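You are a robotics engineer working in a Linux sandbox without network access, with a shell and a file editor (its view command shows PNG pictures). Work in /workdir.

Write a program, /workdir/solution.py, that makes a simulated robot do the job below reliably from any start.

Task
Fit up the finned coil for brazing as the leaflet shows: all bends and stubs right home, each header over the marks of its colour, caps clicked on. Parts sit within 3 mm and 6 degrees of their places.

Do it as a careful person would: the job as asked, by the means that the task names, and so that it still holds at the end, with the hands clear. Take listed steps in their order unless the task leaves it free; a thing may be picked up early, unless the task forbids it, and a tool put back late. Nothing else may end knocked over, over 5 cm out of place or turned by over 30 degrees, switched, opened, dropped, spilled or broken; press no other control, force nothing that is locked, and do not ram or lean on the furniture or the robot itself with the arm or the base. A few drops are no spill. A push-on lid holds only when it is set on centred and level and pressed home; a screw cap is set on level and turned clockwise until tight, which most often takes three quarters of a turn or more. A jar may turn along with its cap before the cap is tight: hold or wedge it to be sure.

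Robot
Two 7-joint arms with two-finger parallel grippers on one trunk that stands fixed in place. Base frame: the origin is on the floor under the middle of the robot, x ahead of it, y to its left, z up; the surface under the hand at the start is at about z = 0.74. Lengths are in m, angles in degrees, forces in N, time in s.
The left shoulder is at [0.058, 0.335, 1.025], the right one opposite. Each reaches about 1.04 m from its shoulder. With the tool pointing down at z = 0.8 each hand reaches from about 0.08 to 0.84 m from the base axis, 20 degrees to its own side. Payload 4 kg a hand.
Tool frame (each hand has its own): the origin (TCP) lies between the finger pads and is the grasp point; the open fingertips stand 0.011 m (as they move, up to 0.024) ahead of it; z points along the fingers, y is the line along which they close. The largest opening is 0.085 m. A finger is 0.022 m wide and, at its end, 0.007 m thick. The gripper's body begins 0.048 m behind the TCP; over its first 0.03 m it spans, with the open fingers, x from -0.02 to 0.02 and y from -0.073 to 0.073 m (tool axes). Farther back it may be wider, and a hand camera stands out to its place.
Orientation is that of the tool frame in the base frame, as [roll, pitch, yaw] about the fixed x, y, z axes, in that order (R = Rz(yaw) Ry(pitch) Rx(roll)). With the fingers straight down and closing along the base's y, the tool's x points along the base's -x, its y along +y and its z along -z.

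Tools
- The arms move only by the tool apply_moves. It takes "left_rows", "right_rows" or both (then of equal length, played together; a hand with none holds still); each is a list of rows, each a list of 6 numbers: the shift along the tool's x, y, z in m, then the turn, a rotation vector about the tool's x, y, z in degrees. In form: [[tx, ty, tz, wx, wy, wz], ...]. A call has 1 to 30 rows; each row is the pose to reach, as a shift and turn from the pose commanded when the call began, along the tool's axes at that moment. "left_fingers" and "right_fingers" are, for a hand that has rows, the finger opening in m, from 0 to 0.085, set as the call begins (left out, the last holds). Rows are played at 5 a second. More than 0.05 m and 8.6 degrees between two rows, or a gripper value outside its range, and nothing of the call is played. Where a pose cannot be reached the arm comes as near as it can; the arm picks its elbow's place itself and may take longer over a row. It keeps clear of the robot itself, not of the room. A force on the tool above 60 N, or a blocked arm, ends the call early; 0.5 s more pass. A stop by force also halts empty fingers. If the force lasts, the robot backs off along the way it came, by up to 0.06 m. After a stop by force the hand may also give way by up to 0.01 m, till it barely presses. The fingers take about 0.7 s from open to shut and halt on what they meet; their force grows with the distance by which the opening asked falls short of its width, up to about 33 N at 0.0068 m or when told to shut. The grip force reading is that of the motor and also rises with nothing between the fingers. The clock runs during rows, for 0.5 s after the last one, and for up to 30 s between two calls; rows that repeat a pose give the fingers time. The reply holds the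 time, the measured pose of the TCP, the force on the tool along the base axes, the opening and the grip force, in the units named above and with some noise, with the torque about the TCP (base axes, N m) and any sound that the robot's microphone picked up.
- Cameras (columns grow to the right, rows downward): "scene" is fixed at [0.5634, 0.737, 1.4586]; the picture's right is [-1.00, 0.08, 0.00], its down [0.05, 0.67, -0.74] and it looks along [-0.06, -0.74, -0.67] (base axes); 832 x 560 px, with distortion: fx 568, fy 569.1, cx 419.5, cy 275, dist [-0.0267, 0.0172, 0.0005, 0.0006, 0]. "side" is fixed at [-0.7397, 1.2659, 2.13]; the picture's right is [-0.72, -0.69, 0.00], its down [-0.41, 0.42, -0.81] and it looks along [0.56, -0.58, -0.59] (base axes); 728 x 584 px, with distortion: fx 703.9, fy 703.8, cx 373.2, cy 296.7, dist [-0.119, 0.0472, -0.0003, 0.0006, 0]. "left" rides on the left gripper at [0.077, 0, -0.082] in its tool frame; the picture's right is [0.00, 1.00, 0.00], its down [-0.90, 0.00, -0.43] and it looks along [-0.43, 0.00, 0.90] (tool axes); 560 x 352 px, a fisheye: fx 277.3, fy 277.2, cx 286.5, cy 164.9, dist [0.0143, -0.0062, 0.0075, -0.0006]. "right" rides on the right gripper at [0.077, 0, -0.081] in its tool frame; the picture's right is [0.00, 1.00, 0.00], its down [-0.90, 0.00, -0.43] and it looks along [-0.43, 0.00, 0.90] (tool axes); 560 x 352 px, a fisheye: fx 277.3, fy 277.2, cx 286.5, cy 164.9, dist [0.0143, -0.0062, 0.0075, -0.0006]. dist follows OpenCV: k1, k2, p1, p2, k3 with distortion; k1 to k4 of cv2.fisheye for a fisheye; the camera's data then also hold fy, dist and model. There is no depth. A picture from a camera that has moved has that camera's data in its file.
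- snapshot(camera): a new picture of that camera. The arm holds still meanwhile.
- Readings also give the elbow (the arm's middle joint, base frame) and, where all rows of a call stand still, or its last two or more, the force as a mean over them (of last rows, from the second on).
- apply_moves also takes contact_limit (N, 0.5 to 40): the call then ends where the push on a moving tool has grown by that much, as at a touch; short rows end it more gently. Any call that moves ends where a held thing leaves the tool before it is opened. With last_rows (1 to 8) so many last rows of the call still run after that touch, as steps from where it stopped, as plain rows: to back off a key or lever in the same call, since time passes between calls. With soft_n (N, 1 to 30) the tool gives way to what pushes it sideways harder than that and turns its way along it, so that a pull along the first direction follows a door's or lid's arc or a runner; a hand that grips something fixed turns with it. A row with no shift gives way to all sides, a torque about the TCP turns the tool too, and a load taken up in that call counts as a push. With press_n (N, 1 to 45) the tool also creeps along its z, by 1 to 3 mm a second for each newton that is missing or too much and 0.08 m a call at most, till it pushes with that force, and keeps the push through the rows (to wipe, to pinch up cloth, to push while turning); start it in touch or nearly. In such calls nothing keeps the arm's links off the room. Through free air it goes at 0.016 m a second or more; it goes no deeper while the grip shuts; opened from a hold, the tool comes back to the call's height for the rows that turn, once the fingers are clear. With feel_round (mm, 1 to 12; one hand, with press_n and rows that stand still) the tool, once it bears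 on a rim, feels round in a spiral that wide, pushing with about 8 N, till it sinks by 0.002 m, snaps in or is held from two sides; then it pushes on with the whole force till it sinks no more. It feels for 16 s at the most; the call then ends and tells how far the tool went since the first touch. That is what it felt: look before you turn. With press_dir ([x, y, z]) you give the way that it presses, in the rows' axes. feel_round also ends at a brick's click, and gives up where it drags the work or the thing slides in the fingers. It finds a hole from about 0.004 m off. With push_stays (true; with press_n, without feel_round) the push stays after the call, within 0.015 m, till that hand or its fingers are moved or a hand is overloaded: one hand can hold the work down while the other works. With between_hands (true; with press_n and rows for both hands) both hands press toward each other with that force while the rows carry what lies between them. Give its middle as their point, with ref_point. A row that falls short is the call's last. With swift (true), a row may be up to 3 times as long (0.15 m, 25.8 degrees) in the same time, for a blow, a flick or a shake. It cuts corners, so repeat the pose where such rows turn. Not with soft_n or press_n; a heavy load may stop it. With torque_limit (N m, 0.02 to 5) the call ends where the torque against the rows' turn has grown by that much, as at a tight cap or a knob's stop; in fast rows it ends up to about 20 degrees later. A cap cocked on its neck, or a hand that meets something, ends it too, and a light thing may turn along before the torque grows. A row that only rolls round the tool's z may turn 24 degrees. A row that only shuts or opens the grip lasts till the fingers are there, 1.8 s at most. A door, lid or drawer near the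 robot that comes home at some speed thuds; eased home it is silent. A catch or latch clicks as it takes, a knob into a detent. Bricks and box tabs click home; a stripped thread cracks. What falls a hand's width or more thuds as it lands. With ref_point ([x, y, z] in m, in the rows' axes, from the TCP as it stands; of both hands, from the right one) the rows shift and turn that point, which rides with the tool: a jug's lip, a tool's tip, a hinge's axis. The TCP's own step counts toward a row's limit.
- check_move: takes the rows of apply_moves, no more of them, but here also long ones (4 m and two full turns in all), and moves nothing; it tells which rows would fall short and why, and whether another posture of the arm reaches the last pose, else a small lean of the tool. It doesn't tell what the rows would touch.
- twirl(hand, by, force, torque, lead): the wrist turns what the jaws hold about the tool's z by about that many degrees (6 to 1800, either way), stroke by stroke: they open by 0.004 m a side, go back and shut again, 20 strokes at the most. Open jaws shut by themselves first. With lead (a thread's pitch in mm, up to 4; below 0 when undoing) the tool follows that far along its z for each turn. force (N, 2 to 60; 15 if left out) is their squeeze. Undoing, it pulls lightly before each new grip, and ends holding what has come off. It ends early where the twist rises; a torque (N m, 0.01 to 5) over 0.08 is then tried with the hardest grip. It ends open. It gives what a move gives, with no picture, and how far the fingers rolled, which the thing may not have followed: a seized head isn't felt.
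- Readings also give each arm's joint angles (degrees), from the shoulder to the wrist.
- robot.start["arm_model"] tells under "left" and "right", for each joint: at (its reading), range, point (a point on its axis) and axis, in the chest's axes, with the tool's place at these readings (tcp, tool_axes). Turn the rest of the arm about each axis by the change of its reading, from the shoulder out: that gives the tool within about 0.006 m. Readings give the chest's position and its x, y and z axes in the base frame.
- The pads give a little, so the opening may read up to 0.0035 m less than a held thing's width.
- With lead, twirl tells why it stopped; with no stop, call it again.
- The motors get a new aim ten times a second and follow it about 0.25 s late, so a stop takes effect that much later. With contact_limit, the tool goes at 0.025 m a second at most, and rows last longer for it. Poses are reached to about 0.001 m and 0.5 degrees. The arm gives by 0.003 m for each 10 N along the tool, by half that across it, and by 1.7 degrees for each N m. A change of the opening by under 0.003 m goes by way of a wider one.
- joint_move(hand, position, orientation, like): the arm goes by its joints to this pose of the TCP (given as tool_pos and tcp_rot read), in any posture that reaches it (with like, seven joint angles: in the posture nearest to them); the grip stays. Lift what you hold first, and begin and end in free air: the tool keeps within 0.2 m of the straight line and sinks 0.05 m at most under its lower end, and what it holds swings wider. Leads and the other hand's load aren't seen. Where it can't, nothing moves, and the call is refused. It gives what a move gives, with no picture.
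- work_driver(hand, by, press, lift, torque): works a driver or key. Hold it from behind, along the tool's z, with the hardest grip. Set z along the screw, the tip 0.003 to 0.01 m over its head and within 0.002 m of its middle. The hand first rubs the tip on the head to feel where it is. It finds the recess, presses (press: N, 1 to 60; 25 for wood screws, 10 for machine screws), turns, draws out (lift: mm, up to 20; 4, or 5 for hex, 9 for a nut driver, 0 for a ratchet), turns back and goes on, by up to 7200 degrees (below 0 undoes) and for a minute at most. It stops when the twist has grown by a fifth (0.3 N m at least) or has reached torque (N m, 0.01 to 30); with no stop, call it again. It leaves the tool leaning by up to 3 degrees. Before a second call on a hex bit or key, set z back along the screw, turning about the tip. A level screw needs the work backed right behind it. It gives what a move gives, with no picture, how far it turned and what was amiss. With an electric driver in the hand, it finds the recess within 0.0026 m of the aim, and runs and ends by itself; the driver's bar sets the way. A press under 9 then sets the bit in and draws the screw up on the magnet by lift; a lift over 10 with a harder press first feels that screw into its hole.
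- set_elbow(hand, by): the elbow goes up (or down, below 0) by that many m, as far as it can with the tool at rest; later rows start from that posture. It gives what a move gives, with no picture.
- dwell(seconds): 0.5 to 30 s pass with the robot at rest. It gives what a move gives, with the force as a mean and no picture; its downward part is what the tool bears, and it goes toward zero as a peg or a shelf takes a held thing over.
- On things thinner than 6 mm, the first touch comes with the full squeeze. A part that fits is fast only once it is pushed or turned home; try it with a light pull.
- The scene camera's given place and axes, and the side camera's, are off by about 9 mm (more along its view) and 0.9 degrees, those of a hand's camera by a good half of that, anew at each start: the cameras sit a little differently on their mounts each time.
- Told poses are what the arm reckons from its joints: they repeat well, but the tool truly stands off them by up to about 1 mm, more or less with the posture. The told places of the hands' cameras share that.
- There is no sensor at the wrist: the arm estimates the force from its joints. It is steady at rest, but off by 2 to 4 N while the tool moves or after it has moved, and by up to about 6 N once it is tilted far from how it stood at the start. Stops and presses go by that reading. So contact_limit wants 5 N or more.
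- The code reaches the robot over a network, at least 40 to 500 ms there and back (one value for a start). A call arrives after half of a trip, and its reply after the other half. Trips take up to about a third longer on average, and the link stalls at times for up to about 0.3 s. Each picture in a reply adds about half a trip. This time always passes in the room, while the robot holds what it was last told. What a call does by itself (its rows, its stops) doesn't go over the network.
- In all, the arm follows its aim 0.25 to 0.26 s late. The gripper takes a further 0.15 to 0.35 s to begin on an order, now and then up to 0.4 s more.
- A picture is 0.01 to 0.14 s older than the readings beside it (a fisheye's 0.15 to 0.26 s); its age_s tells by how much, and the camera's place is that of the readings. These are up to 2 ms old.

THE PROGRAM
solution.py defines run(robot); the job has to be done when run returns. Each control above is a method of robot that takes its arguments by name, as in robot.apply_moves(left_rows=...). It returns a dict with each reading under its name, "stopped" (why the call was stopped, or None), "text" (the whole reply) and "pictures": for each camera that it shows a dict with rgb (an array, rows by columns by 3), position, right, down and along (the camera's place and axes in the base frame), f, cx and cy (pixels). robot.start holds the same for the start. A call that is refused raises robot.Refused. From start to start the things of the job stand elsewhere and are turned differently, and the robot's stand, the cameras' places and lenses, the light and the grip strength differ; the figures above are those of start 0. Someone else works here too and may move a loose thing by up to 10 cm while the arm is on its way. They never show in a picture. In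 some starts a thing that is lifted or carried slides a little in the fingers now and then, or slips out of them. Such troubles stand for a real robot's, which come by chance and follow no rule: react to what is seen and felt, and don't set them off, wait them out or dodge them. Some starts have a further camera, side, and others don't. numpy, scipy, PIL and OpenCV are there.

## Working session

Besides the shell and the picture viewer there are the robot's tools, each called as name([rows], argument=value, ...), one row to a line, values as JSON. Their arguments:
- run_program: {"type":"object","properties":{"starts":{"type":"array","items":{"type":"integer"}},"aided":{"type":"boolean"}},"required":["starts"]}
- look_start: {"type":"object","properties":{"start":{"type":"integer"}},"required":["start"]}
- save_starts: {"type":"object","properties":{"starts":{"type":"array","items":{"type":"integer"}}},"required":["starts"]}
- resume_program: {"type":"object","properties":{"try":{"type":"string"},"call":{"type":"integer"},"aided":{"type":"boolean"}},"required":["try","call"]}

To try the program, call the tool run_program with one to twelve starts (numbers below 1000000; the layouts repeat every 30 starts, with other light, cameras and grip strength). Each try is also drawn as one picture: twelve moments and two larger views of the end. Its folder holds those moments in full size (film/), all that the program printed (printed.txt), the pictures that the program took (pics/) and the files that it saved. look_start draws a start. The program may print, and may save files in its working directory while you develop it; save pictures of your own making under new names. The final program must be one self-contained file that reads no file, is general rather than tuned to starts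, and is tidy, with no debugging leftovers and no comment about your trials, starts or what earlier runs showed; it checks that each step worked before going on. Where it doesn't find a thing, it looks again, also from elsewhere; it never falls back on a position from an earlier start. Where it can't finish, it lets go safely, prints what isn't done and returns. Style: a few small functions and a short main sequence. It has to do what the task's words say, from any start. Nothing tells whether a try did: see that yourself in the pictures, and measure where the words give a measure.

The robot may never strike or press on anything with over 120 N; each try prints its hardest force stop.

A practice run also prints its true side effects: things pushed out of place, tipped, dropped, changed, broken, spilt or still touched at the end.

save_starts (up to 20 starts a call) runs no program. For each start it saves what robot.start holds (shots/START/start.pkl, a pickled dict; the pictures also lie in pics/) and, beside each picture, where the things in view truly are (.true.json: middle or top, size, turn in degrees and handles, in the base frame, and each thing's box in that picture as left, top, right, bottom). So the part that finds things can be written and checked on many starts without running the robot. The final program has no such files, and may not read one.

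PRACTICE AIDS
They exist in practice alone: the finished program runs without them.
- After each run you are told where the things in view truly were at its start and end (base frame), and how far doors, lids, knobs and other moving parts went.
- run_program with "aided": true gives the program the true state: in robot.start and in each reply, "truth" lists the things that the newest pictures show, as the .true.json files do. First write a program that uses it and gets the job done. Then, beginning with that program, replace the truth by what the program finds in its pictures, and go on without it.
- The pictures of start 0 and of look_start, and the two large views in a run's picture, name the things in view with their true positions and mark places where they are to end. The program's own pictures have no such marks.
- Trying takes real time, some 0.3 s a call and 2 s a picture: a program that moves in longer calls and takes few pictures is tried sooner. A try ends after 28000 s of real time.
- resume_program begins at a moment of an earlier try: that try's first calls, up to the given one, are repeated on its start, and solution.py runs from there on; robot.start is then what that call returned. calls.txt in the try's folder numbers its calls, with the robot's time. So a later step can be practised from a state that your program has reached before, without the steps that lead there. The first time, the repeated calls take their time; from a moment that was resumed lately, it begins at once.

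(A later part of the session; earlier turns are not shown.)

```bash
cd /workdir && ls && wc -l src/*.py && cat src/a_geo.py src/b_shapes.py
```

```text
build.sh
c1.py
c10.py
c11.py
c12.py
c13.py
c14.py
c15.py
c16.py
c17.py
c18.py
c19.py
c2.py
c20.py
c21.py
c22.py
c23.py
c24.py
c25.py
c26.py
c27.py
c28.py
c29.py
c3.py
c30.py
c31.py
c32.py
c33.py
c34.py
c35.py
c36.py
c37.py
c38.py
c39.py
c4.py
c40.py
c41.py
c42.py
c43.py
c44.py
c45.py
c46.py
c47.py
c48.py
c49.py
c5.py
c50.py
c51.py
c52.py
c53.py
c54.py
c55.py
c56.py
c57.py
c58.py
c59.py
c6.py
c60.py
c61.py
c62.py
c63.py
c64.py
c65.py
c66.py
c67.py
c68.py
c7.py
c8.py
c9.py
jt.py
lib0.py
off.py
old
pics
runs
s1.py
s2.py
sheet.py
shots
solution.py
src
start0
sub.py
sv
t2.py
t3.py
t4.py
t5.py
tmp
tools.py
vis0.py
zz_drop.py
zz_probe.py
  111 src/a_geo.py
  248 src/b_shapes.py
  195 src/c_view.py
  155 src/d_find.py
  155 src/e_arm.py
   79 src/f_plan.py
  300 src/g_job.py
   69 src/z_dev.py
 1312 total
"""Fits up a finned coil for brazing: return bends, stubs, headers and caps, as its leaflet shows.

Poses are 4 x 4 matrices in the base frame, lengths in m, angles in degrees.
"""
import collections
import contextlib
import copy
import functools
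import itertools

import cv2
import numpy as np
from scipy import ndimage
from scipy.sparse.csgraph import dijkstra
from scipy.spatial import cKDTree
from scipy.spatial.transform import Rotation

BENCH, TRAY, RACK = 0.74, 0.749, 0.762
UP = np.array([0.0, 0.0, 1.0])
COPPER, RED, BLUE, PALE, SLATE = COLOURS = range(5)


class Trouble(Exception):
    """Something isn't as expected; place is where to look."""

    def __init__(self, message, place=None):
        super().__init__(message)
        self.place = place


# ---------------------------------------------------------------- geometry

def unit(v):
    return v / (np.linalg.norm(v, axis=-1, keepdims=True) + 1e-12)


def bearing(v):
    return np.degrees(np.arctan2(v[1], v[0]))


def frame(position=(0, 0, 0), axes=np.eye(3)):
    pose = np.eye(4)
    pose[:3, :3], pose[:3, 3] = axes, position
    return pose


def turn(axes, angles):
    return frame(axes=Rotation.from_euler(axes, angles, degrees=True).as_matrix())


def twist(x):
    """The pose of a shift and a rotation vector (radians)."""
    return frame(x[:3], cv2.Rodrigues(x[3:6])[0])


def untwist(pose):
    return np.r_[pose[:3, 3], Rotation.from_matrix(pose[:3, :3]).as_rotvec()]


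def nudged(pose, x):
    """The pose shifted, and turned about its own origin, along the base axes."""
    return frame(pose[:3, 3] + x[:3], twist(x)[:3, :3] @ pose[:3, :3])


def raised(pose, height):
    return frame(height * UP) @ pose


def carry(pose, points):
    return points @ np.swapaxes(pose[..., :3, :3], -1, -2) + pose[..., None, :3, 3]


def lattice(*axes):
    return np.stack(np.meshgrid(*axes, indexing='ij'), -1).reshape(-1, len(axes))


def fill(low, high, step):
    return lattice(*[np.linspace(a, b, int(np.ceil((b - a) / step)) + 1) for a, b in zip(low, high)])


def shell(low, high, step):
    """Points on the faces of a box, or round a flat one."""
    points = fill(low, high, step)
    return points[(((points == low) | (points == high)) & np.less(low, high)).any(1)]


def ring(axis, count):
    first = unit(np.cross(axis, [0.3, 0.9, 0.1]))
    angle = np.linspace(0, 2 * np.pi, count, endpoint=False)[:, None]
    return np.cos(angle) * first + np.sin(angle) * np.cross(axis, first)


def first_met(eye, points, tubes):
    """The first tube (two ends and a radius) that the ray through each point meets; -1 where it meets none."""
    ray, along = unit(points - eye), unit(tubes[:, 3:6] - tubes[:, :3])
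    length, offset = np.linalg.norm(tubes[:, 3:6] - tubes[:, :3], axis=1), eye - tubes[:, :3]
    start, slope = (offset * along).sum(1), ray @ along.T + 1e-9
    a, b = 1 - slope ** 2 + 1e-9, ray @ offset.T - slope * start
    square = b * b - a * ((offset ** 2).sum(1) - start ** 2 - tubes[:, 6] ** 2)
    root = np.sqrt(np.maximum(square, 0))
    ends = (-start - 0.0003) / slope, (length + 0.0003 - start) / slope
    near, far = np.maximum((-b - root) / a, np.minimum(*ends)), np.minimum((-b + root) / a, np.maximum(*ends))
    near[(square < 0) | (near > far) | (far < 0)] = np.inf
    return np.where(np.isfinite(near.min(1)), near.argmin(1), -1)


def behind_box(eye, points, pose, low, high):
    """Whether a box hides each point from the eye."""
    start, ray = (eye - pose[:3, 3]) @ pose[:3, :3], pose[:3, :3].T @ (points - eye).T + 1e-9
    a, b = (low - start)[:, None] / ray, (high - start)[:, None] / ray
    return np.maximum(np.minimum(a, b).max(0), 0) < np.minimum(np.maximum(a, b).min(0), 1)


# ---------------------------------------------------------------- the hand and the things of the job

DOWN = turn('y', 180)
GAP = 0.016
SOCKET_DEPTH, STUB_LENGTH, CAP_HEIGHT = 0.014, 0.062, 0.0167


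def fingertip(opening):
    """How far the fingertips stand ahead of the TCP."""
    return np.interp(opening, (0, 0.025, 0.04, 0.065, 0.085), (0.024, 0.0235, 0.022, 0.018, 0.011))


def gripper_boxes(opening):
    """Boxes (low corner, high corner) in the tool frame that enclose the hand."""
    inner, tip = opening / 2, fingertip(opening)
    finger = [((-0.011, inner, tip - 0.02), (0.011, inner + 0.009, tip)),
              ((-0.011, inner, tip - 0.043), (0.011, inner + 0.014, tip - 0.02)),
              ((-0.017, inner, tip - 0.07), (0.017, inner + 0.034, tip - 0.04))]
    mirrored = [((a[0], -b[1], a[2]), (b[0], -a[1], b[2])) for a, b in finger]
    body = [((-0.02, -0.066 - inner / 4, -0.1), (0.02, 0.066 + inner / 4, -0.05)),
            ((-0.056, -0.04, -0.135), (0.04, 0.04, -0.085)),
            ((0.04, -0.018, -0.135), (0.101, 0.018, -0.083)),
            ((-0.047, -0.047, -0.19), (0.087, 0.047, -0.135)),
            ((-0.05, -0.05, -0.36), (0.05, 0.05, -0.19))]
    return np.array(finger + mirrored + body)


@functools.lru_cache(None)
def gripper_points(opening, fingers_only=False):
    boxes = gripper_boxes(opening)[:6 if fingers_only else None]
    return np.vstack([shell(low, high, 0.012 if high[2] > -0.04 else 0.022) for low, high in boxes])


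def weighed(points, colour, weight):
    return np.c_[points, np.full(len(points), colour), np.full(len(points), weight / len(points))]


class Shape:
    """Pipes (path, radius, colour), sampled as the cameras and the fingers meet them."""

    def __init__(self, *pipes):
        tubes, curves, skin = [], [], []
        for path, radius, colour in pipes:
            path = np.array(path, float)
            for a, b in zip(path, path[1:]):
                count = max(1, round(np.linalg.norm(b - a) / 0.003))
                middles = [a + (b - a) * (i + 0.5) / count for i in range(count)]
                tubes.append([*a, *b, radius, colour])
                curves += [[*p, *unit(b - a), radius, colour] for p in middles]
                skin += [p + r * ring(unit(b - a), 12) for p in [a, *middles, b] for r in (radius, radius / 2)]
            for end, inner in ((path[0], path[1]), (path[-1], path[-2])):
                axis = unit(end - inner)
                curves += [[*(end + radius * e), *np.cross(axis, e), 0, colour] for e in ring(axis, 18)]
        self.pipes, self.tubes, self.skin = pipes, np.array(tubes), np.vstack(skin)
        self.curves = np.array([curve for curve in curves if curve[7] != PALE])
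        self.cores = self.curves[self.curves[:, 6] > 0]

    def tubes_at(self, pose):
        return np.c_[carry(pose, self.tubes[:, :3]), carry(pose, self.tubes[:, 3:6]), self.tubes[:, 6:]]

    def distance(self, points):
        """How far each point, given in the shape's own frame, lies outside it."""
        start, span = self.tubes[:, :3], self.tubes[:, 3:6] - self.tubes[:, :3]
        length = np.linalg.norm(span, axis=1)
        offset = points[..., None, :] - start
        along = (offset * unit(span)).sum(-1)
        across = np.sqrt(np.maximum((offset ** 2).sum(-1) - along ** 2, 0)) - self.tubes[:, 6]
        beyond = abs(along - length / 2) - length / 2
        return (np.hypot(np.maximum(across, 0), np.maximum(beyond, 0)) + np.minimum(np.maximum(across, beyond), 0)).min(-1)

    def gap(self, pose, other):
        """How far, at the most, it stands out of itself from one pose to the other."""
        return self.distance(carry(np.linalg.inv(pose) @ other, self.skin)).max()

    def template(self):
        """Points (x, y, z, colour, weight) that should show its colours and, weighed down, that should not."""
        cores = self.cores[::2]
        around = fill(self.skin.min(0) - 0.009, self.skin.max(0) + 0.009, 0.0035)
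        around = around[abs(self.distance(around) - 0.008) < 0.001]
        around = around[np.linspace(0, len(around) - 1, 48).astype(int)]
        colours = np.unique(cores[:, 7])
        inside = [np.vstack([c[:3] + 0.5 * c[6] * ring(c[3:6], 3) for c in cores if c[7] == colour]) for colour in colours]
        return np.vstack([weighed(around, colours[0], -0.8)] + [weighed(*pair, 1 / len(colours)) for pair in zip(inside, colours)])


class Kind(Shape):
    """A kind of part. Its origin is under its middle, as it is fitted; rise is that origin's height over the socket rims.

    grasps are (tool pose in the part's frame, width, cost), twins the turns that leave it looking the same,
    and leans the angles about its x at which it may rest.
    """

    def __init__(self, name, pipes, rise, grasps, twins, leans):
        super().__init__(*pipes)
        self.name, self.rise, self.twins, self.leans = name, rise, np.array(twins), leans
        self.colour, self.grasps, cores = pipes[0][2], self.usable(grasps), self.cores[:, :3]
        self.heart = cores[np.linalg.norm(cores - cores.mean(0), axis=1).argmin()]
        self.size = np.linalg.norm(self.skin - self.heart, axis=1).max()

    def usable(self, grasps, way=np.zeros((1, 3))):
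        """The grasps in which the open fingers stay clear of the part, also when shifted along the way."""
        fingers = [carry(grasp, gripper_points(round(width + GAP, 3), True)) for grasp, width, _ in grasps]
        return [grasp for grasp, points in zip(grasps, fingers) if self.distance(points[:, None] + way).min() > 0.0015]

    def tumbles(self):
        """Ways to lie, with every side up in turn."""
        ways = []
        for angles in itertools.product(range(0, 360, 15), (*self.leans, *range(0, 181, 15))):
            way = turn('zx', angles)
            if all(((way @ self.twins)[:, 2] @ other[2]).max() < 0.93 for other in ways):
                ways.append(way)
        return ways

    def steadied(self, pose):
        """The pose, tilted about the heart into the nearest of its leans."""
        ups = np.vstack([(turn('x', lean) @ self.twins)[:, 2, :3] for lean in self.leans])
        tilt = np.cross(pose[2, :3], ups[(ups @ pose[2, :3]).argmax()])
        return pose @ twist(np.r_[self.heart, -unit(tilt) * np.arcsin(min(np.linalg.norm(tilt), 1))]) @ frame(-self.heart)

    def lowered(self, pose, floor):
        """The pose as it is turned, set on a floor with its heart over the origin."""
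        pose = frame(axes=pose[:3, :3]) @ frame(-self.heart)
        return raised(pose, floor - carry(pose, self.skin)[:, 2].min())

    def rests(self, spots):
        """Poses in which it could rest on these spots of the bench."""
        return [frame((*spot, 0)) @ self.lowered(turn('xz', (lean, yaw)), BENCH)
                for spot in spots for lean in self.leans for yaw in range(0, 360, 45)]


def pinches(point, closing, width, depths, leans=range(-45, 46, 15), cost=0.0):
    """Grasps round a point of a part that close along its x, y or z and lean about that line.

    The fingertips go each of the depths past the point.
    """
    axes = {'x': turn('z', 90), 'y': np.eye(4), 'z': turn('x', 90)}[closing]
    return [(frame(point) @ axes @ turn('y', lean) @ DOWN @ frame((depth - fingertip(width)) * UP),
             width, cost + min(lean ** 2 / 900, 3) + 1.5 * i) for lean in leans for i, depth in enumerate(depths)]


HALF_TURNS = [turn('z', 0), turn('z', 180)]
SPINS = [turn('z', angle) for angle in range(0, 360, 15)]


def bend(name, half):
    arc = [(half - 0.025 + 0.025 * np.cos(a), 0, 0.021 + 0.025 * np.sin(a)) for a in np.linspace(0, np.pi / 2, 6)]
    side = [(half, 0, 0.0165)] + arc
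    pipes = [(side + [(-x, y, z) for x, y, z in side[::-1] if x > 1e-6], 0.008, COPPER)]
    grasps = pinches((0, 0, 0.046), 'y', 0.016, (0.017, 0.011))
    for x in (-half, half):
        pipes += [([(x, 0, 0), (x, 0, 0.014)], 0.008, COPPER), ([(x, 0, 0.014), (x, 0, 0.0165)], 0.0095, PALE)]
        grasps += pinches((x, 0, 0.013), 'x', 0.016, (-0.002,), (-48, 48), 3) + pinches((x, 0, 0.012), 'x', 0.016, (0.006,), (-90, 90))
    return Kind(name, pipes, -SOCKET_DEPTH, grasps, HALF_TURNS, (0, 90))


def stub():
    grasps = pinches((0, 0, 0.052), 'y', 0.016, (0.018, 0.011))
    for height in (0.05, 0.04, 0.03):
        grasps += pinches((0, 0, height), 'y', 0.016, (-0.002,), (-45, 45), 3) + pinches((0, 0, height), 'y', 0.016, (0.006,), (-90, 90))
    twins = SPINS + [spin @ frame(STUB_LENGTH * UP) @ turn('y', 180) for spin in SPINS]
    return Kind('stub', [([(0, 0, 0), STUB_LENGTH * UP], 0.008, COPPER)], -SOCKET_DEPTH, grasps, twins, (0, 90))


def header_and_cap(word, colour, radius):
    axis, top, rise = radius + 0.017, 2 * radius + 0.041, STUB_LENGTH - 2 * SOCKET_DEPTH
    stops = (-0.0645, -0.0335, -0.0175, 0.0175, 0.0335, 0.0645)
    pipes = [([(a, 0, axis), (b, 0, axis)], radius, colour if i % 2 else COPPER) for i, (a, b) in enumerate(zip(stops, stops[1:]))]
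    pipes += [([(x, 0, 0), (x, 0, 0.02)], 0.0095, COPPER) for x in (-0.05, 0.05)]
    pipes += [([(0, 0, top - 0.027), (0, 0, top)], 0.008, COPPER)]
    grasps = (pinches((0, 0, axis), 'y', 2 * radius, (0.009,))
              + pinches((0, 0, top - 0.009), 'x', 0.016, (0.003, -0.002), (-90, -45, -30, 30, 45, 90), 3))
    for x in (-0.024, 0.024):
        grasps += pinches((x, 0, axis), 'z', 2 * radius, (0.008,), (-30, 0, 30, 150, 180, -150), 2)
    header = Kind(f'{word} header', pipes, rise, grasps, HALF_TURNS, (0, 85, 99))
    pipes = [([(0, 0, 0), (0, 0, 0.003)], 0.0114, colour), ([(0, 0, 0.003), (0, 0, CAP_HEIGHT)], 0.0103, colour)]
    grasps = (pinches((0, 0, 0.008), 'y', 0.022, (0.007, 0.004, 0.001, -0.002))
              + pinches((0, 0, 0.008), 'y', 0.022, (0.001, -0.002), (-135, 135), 3) + pinches((0, 0, 0.008), 'y', 0.022, (0.006, 0.002), (-90, 90)))
    return header, Kind(f'{word} cap', pipes, rise + top - SOCKET_DEPTH, grasps, SPINS, (0, 90, 180))


LONG, SHORT, STUB = bend('long bend', 0.025 * np.sqrt(2)), bend('short bend', 0.025), stub()
RED_HEADER, RED_CAP = header_and_cap('red', RED, 0.011)
BLUE_HEADER, BLUE_CAP = header_and_cap('blue', BLUE, 0.014)
KINDS = (RED_HEADER, BLUE_HEADER, LONG, SHORT, STUB, RED_CAP, BLUE_CAP)

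# The coil's frame lies in the middle of its socket rims; columns count along x from the red end, rows along y.
PLATE, RIMS = BENCH + 0.0905, BENCH + 0.104
COIL_BOX = np.array([-0.186, -0.103, BENCH - RIMS]), np.array([0.186, 0.103, PLATE - RIMS])
RED_MARKS, BLUE_MARKS = ((0, 0), (0, 2)), ((6, 1), (6, 3))


def socket(column, row):
    return np.array([(column - 3) * 0.05, (row - 1.5) * 0.05, 0.0])


SOCKET_PLACES = np.array([socket(*place) for place in lattice(range(7), range(4))])
SOCKETS = Shape(*[([p + (PLATE - RIMS) * UP, p], 0.0095, COPPER) for p in SOCKET_PLACES])
COIL_TOP = np.r_[fill((*COIL_BOX[0][:2], PLATE - RIMS), COIL_BOX[1], 0.0014), SOCKETS.skin]
TRAY_HALF = np.array([0.152, 0.102, 0])
# The racks on each tray (middle and half size): rails, the block for the stubs, and pegs.
TRAY_RACKS = ([(x + side, 0, 0.0025, 0.097) for x in (-0.123, -0.066) for side in (-0.0113, 0.0113)] + [(-0.006, 0, 0.015, 0.095)]
              + [(x, y, 0.006, 0.006) for x in (0.056, 0.124) for y in (-0.05, 0.05)],
              [(x + side, 0, 0.0025, 0.097) for x in (-0.123, -0.062, 0, 0.062, 0.123) for side in (-0.0113, 0.0113)])
LEAFLET_BOX = np.array([0, -0.212, 0]), np.array([0.002, 0.212, 0.305])
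LEAFLET_LEAN = turn('y', 30)
LEAFLET_ROOM = np.r_[fill((-0.01, -0.225, -0.01), (-0.01, 0.225, 0.315), 0.002), fill((-0.01, -0.225, 0.315), (0.15, 0.225, 0.315), 0.002)]


class Part:
    """A part at some pose. seat is the seat that it fills; sure tells that the pose needs no closer look."""

    def __init__(self, kind, pose, seat=None, sure=False):
        self.kind, self.pose, self.seat, self.sure = kind, pose, seat, sure

    @property
    def heart(self):
        return carry(self.pose, self.kind.heart)[0]

    def covers(self, other):
        """Whether it is in the way of lifting the other."""
        way = carry(other.pose, other.kind.cores[:, :3]) + np.arange(0.02, 0.07, 0.005)[:, None, None] * UP
        return other is not self and self.kind.distance(carry(np.linalg.inv(self.pose), way)).min() < 0.002


def seat(kind, first, second):
    """A part as it is to end, in the coil's frame, over two sockets."""
    a, b = socket(*first), socket(*second)
    return Part(kind, frame((a + b) / 2 + kind.rise * UP) @ turn('z', bearing(b - a)))


# The leaflet's steps, in its order.
SEATS = [seat(LONG, (0, 1), (1, 0)), seat(LONG, (3, 1), (4, 2)),
         seat(SHORT, (0, 3), (1, 3)), seat(SHORT, (1, 1), (1, 2)), seat(SHORT, (2, 2), (2, 3)),
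         seat(SHORT, (2, 0), (2, 1)), seat(SHORT, (3, 0), (4, 0)),
         seat(SHORT, (3, 2), (3, 3)), seat(SHORT, (4, 3), (5, 3)), seat(SHORT, (5, 2), (6, 2)),
         seat(SHORT, (4, 1), (5, 1)), seat(SHORT, (5, 0), (6, 0)),
         *[seat(STUB, mark, mark) for mark in RED_MARKS + BLUE_MARKS],
         seat(RED_HEADER, *RED_MARKS), seat(BLUE_HEADER, *BLUE_MARKS), seat(RED_CAP, *RED_MARKS), seat(BLUE_CAP, *BLUE_MARKS)]


@functools.lru_cache(2)
def assembly(*seats):
    """The sockets with these seats filled, as one shape."""
    return Shape(*SOCKETS.pipes, *[(carry(seat.pose, np.array(path)), *rest) for seat in seats for path, *rest in seat.kind.pipes])
```

```bash
cd /workdir && cat src/c_view.py src/d_find.py
```

```text
# ---------------------------------------------------------------- seeing

def ramp(value, low, high):
    return np.clip((value - low) / (high - low), 0, 1)


class View:
    """A picture of a hand camera, with what each pixel's colour says. mount and gain are that camera's corrections."""

    def __init__(self, picture, hand, opening, mount, gain):
        self.lens, self.hand, self.opening, self.mount, self.gain = picture, hand, opening, mount, gain
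        self.told = frame(picture['position'], np.c_[picture['right'], picture['down'], picture['along']])
        self.boxes, self.tubes = [], np.zeros((0, 8))
        self.develop()

    def develop(self):
        rgb = cv2.GaussianBlur(self.lens['rgb'] * np.float32(self.gain), (0, 0), 0.7)
        red, green, blue = cv2.split(np.log(rgb + 4))
        warm, yellow = red - green, green - blue
        paints = np.dstack([ramp(warm, 0.32, 0.42) * ramp(yellow - 0.5 * warm, -0.06, 0.02),
                            ramp(warm, 0.45, 0.65) * ramp(yellow - 0.35 * warm, 0.05, -0.05),
                            ramp(-warm - yellow, 0.4, 0.65)])
        pale, slate = ramp(abs(warm), 0.2, 0.12) * ramp(green, 4.0, 4.6), ramp(-warm - yellow, 0.03, 0.13)
        self.colours = np.uint8(255 * np.dstack([cv2.morphologyEx(paints, cv2.MORPH_CLOSE, np.ones((5, 5))), pale, slate]))
        self.rgb = cv2.convertScaleAbs(rgb)
        row, column = np.ogrid[4:warm.shape[0] - 4, 4:warm.shape[1] - 4]
        self.clear = np.pad(np.uint8(np.hypot(column - self.lens['cx'], row - self.lens['cy']) < self.lens['f']), 4)
        for low, high in gripper_boxes(self.opening)[:7]:
            corners = self.pixels(carry(self.hand, fill(np.maximum(low, (-1, -1, -0.06)) - 0.001, high + 0.001, 0.02)))
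            cv2.fillConvexPoly(self.clear, cv2.convexHull(corners.astype(np.int32)), 0)

    @property
    def camera(self):
        return self.told @ twist(self.mount)

    def pixels(self, points):
        camera, lens = self.camera, self.lens
        x, y, z = np.float32(camera[:3, :3].T @ (points.reshape(-1, 3) - camera[:3, 3]).T)
        radius = np.sqrt(x * x + y * y) + 1e-9
        angle = np.arctan2(radius, z)
        scale = angle * np.polyval(np.float32([*lens['dist'][::-1], 1]), np.minimum(angle, 1.3) ** 2) / radius
        return np.float32(np.c_[lens['f'] * x * scale + lens['cx'], lens['fy'] * y * scale + lens['cy']]).reshape(*points.shape[:-1], 2)

    def past(self, boxes=(), parts=()):
        """The same view, blind behind boxes (pose, low, high) and where parts show."""
        view = copy.copy(self)
        view.boxes, view.clear = [*self.boxes, *boxes], self.clear.copy()
        for part in parts:
            ends = carry(part.pose, part.kind.tubes[:, :6].reshape(-1, 3)).reshape(-1, 2, 3)
            widths = 2 * part.kind.tubes[:, 6] * self.lens['f'] / np.linalg.norm(ends - self.camera[:3, 3], axis=2).min(1)
            for (a, b), width in zip(self.pixels(ends).round().astype(int).tolist(), widths):
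                cv2.line(view.clear, a, b, 0, int(min(width, 200)) + 3)
        return view

    def among(self, shape, pose):
        """The same view, knowing of a shape that may stand before or behind what is sought."""
        view = copy.copy(self)
        view.tubes = shape.tubes_at(pose)
        return view

    def sees(self, points):
        """Which points are in plain sight, and the pixels of those."""
        column, row = np.int32(self.pixels(points).T + 0.5)
        seen = self.clear[row.clip(0, self.clear.shape[0] - 1), column.clip(0, self.clear.shape[1] - 1)] > 0
        for box in self.boxes:
            seen[seen] = ~behind_box(self.camera[:3, 3], points[seen], *box)
        return seen, (row[seen], column[seen])


def evidence(views, points):
    """For each point and colour, how well the views that see it agree on that colour, from 0 to 1."""
    total, count = np.zeros((len(points), len(COLOURS)), np.float32), np.zeros((len(points), 1), np.float32)
    for view in views:
        x, y = view.camera[:2, 3]
        near = np.flatnonzero((points[:, 0] - x) ** 2 + (points[:, 1] - y) ** 2 < 0.5 ** 2)
        seen, pixels = view.sees(points[near])
        total[near[seen]] += view.colours[pixels]
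        count[near[seen]] += 1
    return (total / 255 / (count + 0.5)) ** 2


class Field:
    """The evidence of some views on a grid, in hundredths."""

    def __init__(self, views, low, high, step):
        self.axes = [np.arange(a, b + step / 2, step) for a, b in zip(low, high)]
        self.low, self.step = np.array(low), step
        self.values = np.zeros((*map(len, self.axes), len(COLOURS)), np.uint8)
        self.renew(views, low[:2], np.inf)

    def renew(self, views, spot, reach):
        """Takes the evidence round a spot anew."""
        x, y = (np.flatnonzero(abs(axis - middle) < reach) for axis, middle in zip(self.axes, spot))
        for strip in np.array_split(y, len(x) * len(y) * len(self.axes[2]) // 30000 + 1):
            points = lattice(self.axes[0][x], self.axes[1][strip], self.axes[2])
            self.values[np.ix_(x, strip)] = 100 * evidence(views, points).reshape(len(x), len(strip), len(self.axes[2]), len(COLOURS))

    def spots(self, colour, count):
        """Up to so many places of the grid, where the colour is clearest."""
        values = self.values[..., colour]
        return np.argwhere(values >= max(30, np.sort(values, None)[-count:][0])) * self.step + self.low

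    def match(self, template, poses, spots):
        """The template's scores, for each of the poses shifted to each of the spots."""
        cells = np.int64(np.round(carry(poses, template[:, :3]) / self.step))
        margin = abs(cells).max((0, 1))
        values = np.pad(self.values, np.r_[margin, 0][:, None])
        bases = (np.int64((spots - self.low) / self.step + 0.5) + margin) @ values.strides[:3]
        offsets = cells @ values.strides[:3] + np.int64(template[:, 3])
        return np.array([np.float32(template[:, 4] / 100) @ values.take(row[:, None] + bases) for row in offsets])

    def locate(self, name, template, yaws, spots, least, lean=np.eye(4)):
        """The pose in which the template matches best."""
        poses = np.array([turn('z', yaw) @ lean for yaw in yaws])
        scores = self.match(template, poses, spots)
        if scores.max() < least:
            raise Trouble(f'the {name} is not in sight')
        pose, spot = np.unravel_index(scores.argmax(), scores.shape)
        return frame(spots[spot]) @ poses[pose]

    def patches(self, colour, least):
        """The places of a flat grid round which much of the colour shows, compared with the best place."""
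        share = ndimage.uniform_filter(self.values[..., colour], (round(0.15 / self.step),) * 2 + (1,), float)
        return np.argwhere(share >= least * share.max()) * self.step + self.low


# For copper, red and blue: the mix of log colours that shows the tint, and how high it goes in plain light.
HUES, FULL_TINTS = np.float32([[1, -0.5, -0.5], [1, -1, 0], [-0.7, 0, 0.7]]), np.float32([1.2, 0.8, 0.55])


def outline(view, shape, pose, reach):
    """Points of the shape's outline in a view: their places, normals per pixel, and where and how clearly an edge lies."""
    eye, curves = view.camera[:3, 3], shape.curves
    curves = np.c_[carry(pose, curves[:, :3]), curves[:, 3:6] @ pose[:3, :3].T, curves[:, 6:]]
    end_on = curves[(abs((curves[:, 3:6] * unit(curves[:, :3] - eye)).sum(1)) > 0.99) & (curves[:, 6] > 0)]
    curves = np.vstack([curves] + [[*c[:3], *across, *c[6:]] for c in end_on for across in ring(c[3:6], 12)[:6]])
    normal = np.cross(curves[:, 3:6], unit(curves[:, :3] - eye))
    keep = np.tile(np.linalg.norm(normal, axis=1) > 0.25, 2)
    normal, curves = np.r_[unit(normal), -unit(normal)], np.r_[curves, curves]
    points, colour = curves[:, :3] + normal * curves[:, 6:7], curves[:, 7].astype(int)
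    tubes = np.r_[shape.tubes_at(pose), view.tubes]
    keep &= view.sees(np.r_[points + 0.002 * normal, points - 0.002 * normal])[0].reshape(2, -1).all(0)
    for gap in (0.0005, 0.0015, -0.001):
        met = first_met(eye, (points + gap * normal)[keep], tubes)
        seen = np.r_[tubes[:, 7], -1][met]
        keep[keep] = (seen == colour[keep]) & (met < len(shape.tubes)) if gap < 0 else (seen != colour[keep]) & (seen != RED)
    points, normal, colour = points[keep], normal[keep], colour[keep]
    if not len(points):
        return points, normal, np.zeros(0), np.zeros(0)
    pixel = np.linalg.norm(points - eye, axis=1)[:, None] / view.lens['f']
    steps = np.arange(-int(2 * reach) - 5, int(2 * reach) + 6) / 2
    lines = view.pixels(points[:, None] + (normal * pixel)[:, None] * steps[:, None])
    rgb = np.float32(cv2.remap(view.rgb, lines, None, cv2.INTER_LINEAR, borderMode=cv2.BORDER_REPLICATE))
    tint = (np.log(rgb + 4) @ HUES[colour, :, None])[..., 0]
    drop = np.clip(np.minimum(tint[:, :-10], FULL_TINTS[colour, None]) - tint[:, 10:], 0, 0.4)
    score = drop * (np.linalg.norm(np.sqrt(rgb[:, 4:-6]) - np.sqrt(rgb[:, 6:-4]), axis=2)
                    + 5 * np.maximum(tint[:, 4:-6] - tint[:, 6:-4], 0))
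    line, peak = np.arange(len(points)), np.clip(score.argmax(1), 1, score.shape[1] - 2)
    before, top, after = (score[line, peak + i] for i in (-1, 0, 1))
    offset = steps[5:-5][peak] + np.clip(0.25 * (before - after) / np.minimum(before - 2 * top + after, -1e-9), -0.5, 0.5)
    return points, normal / pixel, offset, ramp(drop[line, peak], 0.08, 0.28) * (top >= np.maximum(before, after))


def robust_step(slopes, offsets, weights, spread, moved, scale):
    """The step that best explains the offsets, with a prior of that spread about a start that it has moved from."""
    step, prior = np.zeros(len(spread)), np.diag(np.asarray(spread, float) ** -2)
    for _ in range(4):
        weighed = slopes.T * (0.3 * weights / (1 + ((offsets - slopes @ step) / scale) ** 2))
        step = np.linalg.solve(weighed @ slopes + prior, weighed @ offsets - prior @ moved)
    return step


def fit(views, shape, pose, spread, reaches=(7, 5, 3, 3), mounts=()):
    """Moves the shape (and any given camera mounts) until its outline lies on the pictures' edges.

    Returns the pose and the share of the outline that was found there; just under a half where none of it is in sight.
    """
    spread = np.r_[spread, np.tile([0.005] * 3 + [0.01] * 3, len(mounts)), 0.5]
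    moved = np.r_[np.zeros(6), *mounts, 0]
    for reach in reaches:
        found = [outline(view, shape, pose, reach) for view in views]
        slopes = []
        for view, (points, normal, _, _) in zip(views, found):
            axes, eye = view.camera[:3, :3], view.camera[:3, 3]
            by_mount = -np.c_[normal @ axes, np.cross(points - eye, normal) @ axes]
            slopes.append(np.hstack([normal, np.cross(points - pose[:3, 3], normal),
                                     *[by_mount * (mount is view.mount) for mount in mounts], np.ones((len(points), 1))]))
        offsets, weights = (np.concatenate([f[i] for f in found]) for i in (2, 3))
        step = robust_step(np.vstack(slopes), offsets, weights, spread, moved, reach / 4)
        pose, moved = nudged(pose, step), moved + np.r_[step[:-1], 0]
        for i, mount in enumerate(mounts):
            mount += step[6 * i + 6:6 * i + 12]
    return pose, (weights @ (abs(offsets - np.vstack(slopes) @ step) < 1.2) + 4.7) / (len(weights) + 10)


# ---------------------------------------------------------------- finding things

AREA = np.array([0.14, -0.72]), np.array([0.94, 0.64])
FLAT = (0.01, 0.01, 1e-5, 1e-5, 1e-5, 0.1)
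LEVEL = (0.006, 0.006, 0.006, 1e-5, 1e-5, 0.15)
STEADY = (0.002, 0.002, 1e-5, 1e-5, 1e-5, 0.005)
NEAR = (0.002, 0.002, 0.0005, 0.01, 0.01, 0.05)
SEATED = (0.0007, 0.0007, 0.006, 0.02, 0.02, 0.01)
FREE = (0.006, 0.006, 0.006, 0.15, 0.15, 0.15)


def close_to(views, spot, reach):
    return [view for view in views if np.linalg.norm(view.camera[:2, 3] - spot) < reach]


def best_views(views, points, count=8):
    """The views that see the most of these points from closest by."""
    return sorted(views, key=lambda view: -view.sees(points)[0].sum() / np.linalg.norm(view.camera[:3, 3] - points[0]))[:count]


def find_coil(views):
    """The coil's pose, roughly, from its pale plate, its sockets and its marks."""
    field = Field(views, (*AREA[0], PLATE), (*AREA[1], PLATE), 0.005)
    marks = [np.vstack([socket(*place) + 0.015 * ring(UP, 6) for place in places]) for places in (RED_MARKS, BLUE_MARKS)]
    template = np.r_[weighed(fill((-0.175, -0.095, 0), (0.175, 0.095, 0), 0.051), PALE, 1), weighed(SOCKET_PLACES, PALE, -0.7),
                     weighed(shell((-0.205, -0.122, 0), (0.205, 0.122, 0), 0.03), PALE, -0.7), weighed(marks[0], RED, 0.5), weighed(marks[1], BLUE, 0.5)]
    return raised(field.locate('coil', template, range(0, 360, 3), field.patches(PALE, 0.4), 0.25), RIMS - PLATE)


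def calibrate(views, coil):
    """Corrects the cameras' mounts on the grid of sockets and their colours on the bare plate."""
    mounts = list({id(view.mount): view.mount for view in views}.values())
    coil = fit(close_to(views, coil[:2, 3], 0.4), SOCKETS, coil, FLAT, (8, 8, 6, 4, 3, 3), mounts)[0]
    plate = carry(coil, fill((-0.125, -0.05, PLATE - RIMS), (0.125, 0.05, PLATE - RIMS), 0.0501))
    for mount in mounts:
        own = [view for view in views if view.mount is mount]
        white = np.median(np.vstack([view.rgb[view.sees(plate)[1]] for view in own]), axis=0)
        own[0].gain *= np.clip(white[1] / white, 0.85, 1.15)
    for view in views:
        view.develop()


def find_leaflet(views):
    """The pose of the leaflet's face, from the middle of its lower edge."""
    field = Field(views, (0.3, -0.6, BENCH), (1.15, 0.6, BENCH + 0.28), 0.01)
    around = fill((0, -0.232, -0.02), (0, 0.232, 0.22), 0.03)
    template = np.r_[weighed(fill((0, -0.2, 0.012), (0, 0.2, 0.2), 0.04), PALE, 1),
                     weighed(around[(abs(around[:, 1]) > 0.23) | (around[:, 2] < 0)], PALE, -1)]
    return field.locate('leaflet', template, range(-45, 46, 3), fill((0.4, -0.35, BENCH), (1.0, 0.35, BENCH), 0.01), 0.2, LEAFLET_LEAN)


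def find_trays(views):
    """Yields points that cover the slate trays and the racks on them."""
    field = Field(views, (*AREA[0], TRAY), (*AREA[1], TRAY), 0.003)
    top, edge, spots = fill(-TRAY_HALF, TRAY_HALF, 0.0014), np.array([0.006, 0.006, 0]), field.patches(SLATE, 0.12)
    for racks in TRAY_RACKS:
        wood = np.vstack([fill((x - a, y - b, 0), (x + a, y + b, 0), 0.0014) for x, y, a, b in racks])
        slate = fill(edge - TRAY_HALF, TRAY_HALF - edge, 0.007)
        slate = slate[cKDTree(wood).query(slate)[0] > 0.006]
        template = np.r_[weighed(slate[::7], SLATE, 1), weighed(wood[::len(wood) // 60], SLATE, -0.7),
                         weighed(shell(-TRAY_HALF - edge, TRAY_HALF + edge, 0.025), SLATE, -0.7)]
        pose = field.locate('tray', template, np.arange(0, 360, 1.5), spots, 0.1)
        spots = spots[np.linalg.norm(spots - pose[:3, 3], axis=1) > 0.2]
        yield carry(pose, np.r_[top, wood + (RACK - TRAY) * UP])


def find_wall(views, start):
    """The y of the bench's end at the wall: the clearest step in colour to the right of start."""
    ys, steps = np.arange(-0.8, start, 0.003), []
    points = lattice(np.arange(0.4, 0.85, 0.01), ys, [BENCH])
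    for view in views:
        tones, (seen, pixels) = np.ma.masked_all(points.shape), view.sees(points)
        tones[seen] = np.log(view.rgb[pixels] + 4.0)
        tones = tones.reshape(-1, len(ys), 3)
        steps.append(tones[:, 4:] - tones[:, :-4])
    clarity = np.linalg.norm(np.ma.median(np.ma.vstack(steps), axis=0).filled(0), axis=1)
    return ys[clarity.argmax() + 2] if clarity.max() > 0.15 else start - 0.03


def likeness(views, kind, pose):
    points, colour, weight = np.hsplit(kind.template, (3, 4))
    return float(weight[:, 0] @ np.take_along_axis(evidence(views, carry(pose, points)), colour.astype(int), 1)[:, 0])


def evenness(views, pose, height, facing):
    """How evenly lit a cap's end at that height looks, from 0 as for an open one to 1 as for a closed one; a half if unseen."""
    disc, spreads = carry(pose, height * UP + np.vstack([radius * ring(UP, 16) for radius in (0.003, 0.006, 0.009)])), []
    for view in views:
        seen, pixels = view.sees(disc)
        if seen.all() and facing * unit(view.camera[:3, 3] - disc[0]) @ pose[:3, 2] > 0.15:
            spreads.append(np.ptp(np.percentile(np.log(view.rgb[pixels].sum(1) + 12), (15, 85))))
    return ramp(np.mean(spreads), 0.5, 0.15) if spreads else 0.5


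def right_way_round(views, kind, pose, share):
    """A cap's fit, or the one end for end, whichever has its closed end where the pictures show it."""
    fits = (pose, share), fit(views, kind, pose @ frame(CAP_HEIGHT * UP) @ turn('y', 180), FREE, (3, 3))
    return max(fits, key=lambda found: 2 * found[1] + evenness(views, found[0], CAP_HEIGHT, 1) - evenness(views, found[0], 0, -1))


def candidates(kind, scores, poses, spots, count):
    """The best matches that are turned unlike each other."""
    best, starts = scores.max(1), []
    for i in np.argsort(-best)[:(best > 0.6 * best.max()).sum()]:
        if len(starts) < count and all(((poses[i] @ kind.twins) * start)[:, :3, :3].sum((1, 2)).max() < 2.7 for start in starts):
            starts.append(frame(spots[scores[i].argmax()]) @ poses[i])
    return starts


def fit_resting(views, kind, starts, enough):
    """The best fit from the starts, which are tried until one's share is enough. It takes a steady lean where that is all but the same."""
    fits = []
    for start in starts:
        fits.append(fit(views, kind, start, FREE))
        if fits[-1][1] > enough:
            break
    pose, share = max(fits, key=lambda found: found[1] + likeness(views, kind, found[0]))
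    if share < min(enough, 0.7):
        pose, share = max((pose, share), fit(views, kind, pose, FREE, (10, 7, 5, 3, 3)), key=lambda found: found[1])
    if kind.colour != COPPER:
        pose, share = right_way_round(views, kind, pose, share)
    steady, rival = fit(views, kind, kind.steadied(pose), LEVEL, (3, 3))
    return steady if rival > share or kind.gap(steady, pose) < min(0.003, 0.1 * kind.size) else pose, max(share, rival)


def find_parts(views, wanted, low, high, thorough):
    """Yields up to wanted[kind] parts from the room between two corners, the clearest first.

    A thorough search tries every way in which a part could have come to lie, and is content with less.
    """
    field = Field(views, low, high, 0.004)
    for least, kind in itertools.product((0.5,) if thorough else (0.67, 0.57), KINDS):
        if not wanted[kind]:
            continue
        ways = kind.tumbles if thorough else [turn('x', lean) for lean in (*kind.leans, 30, 60)]
        poses = np.array([turn('z', yaw) @ way @ frame(-kind.heart) for way in ways for yaw in range(0, 360, 12)])
        spots = field.spots(kind.colour, 4000 if thorough else 20000)
        scores, misses = field.match(kind.template, poses, spots), 0
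        while wanted[kind] and misses < 4 and len(spots) and scores.max() > 0.1:
            spot = spots[scores.max(0).argmax()]
            distance = np.linalg.norm(spots - spot, axis=1)
            starts = candidates(kind, scores[:, distance < 0.02], poses, spots[distance < 0.02], 30 if thorough else 4)
            near = best_views(views, carry(starts[0], kind.cores[:, :3]))
            pose, share = fit_resting(near, kind, starts, 1 if thorough else 0.75)
            if share < least or likeness(near, kind, pose) < 0.1:
                scores[:, distance < 0.02], misses = 0, misses + 1
                continue
            wanted[kind] -= 1
            yield Part(kind, pose, sure=share > 0.6 and pose[2, 2] > 0.9999 and kind.colour == COPPER)
            if wanted.total():
                views = [view.past(parts=[Part(kind, pose)]) for view in views]
                field.renew(close_to(views, spot[:2], 0.6), spot[:2], kind.size + 0.04)
                scores[:, distance < 0.11] = field.match(kind.template, poses, spots[distance < 0.11])
```

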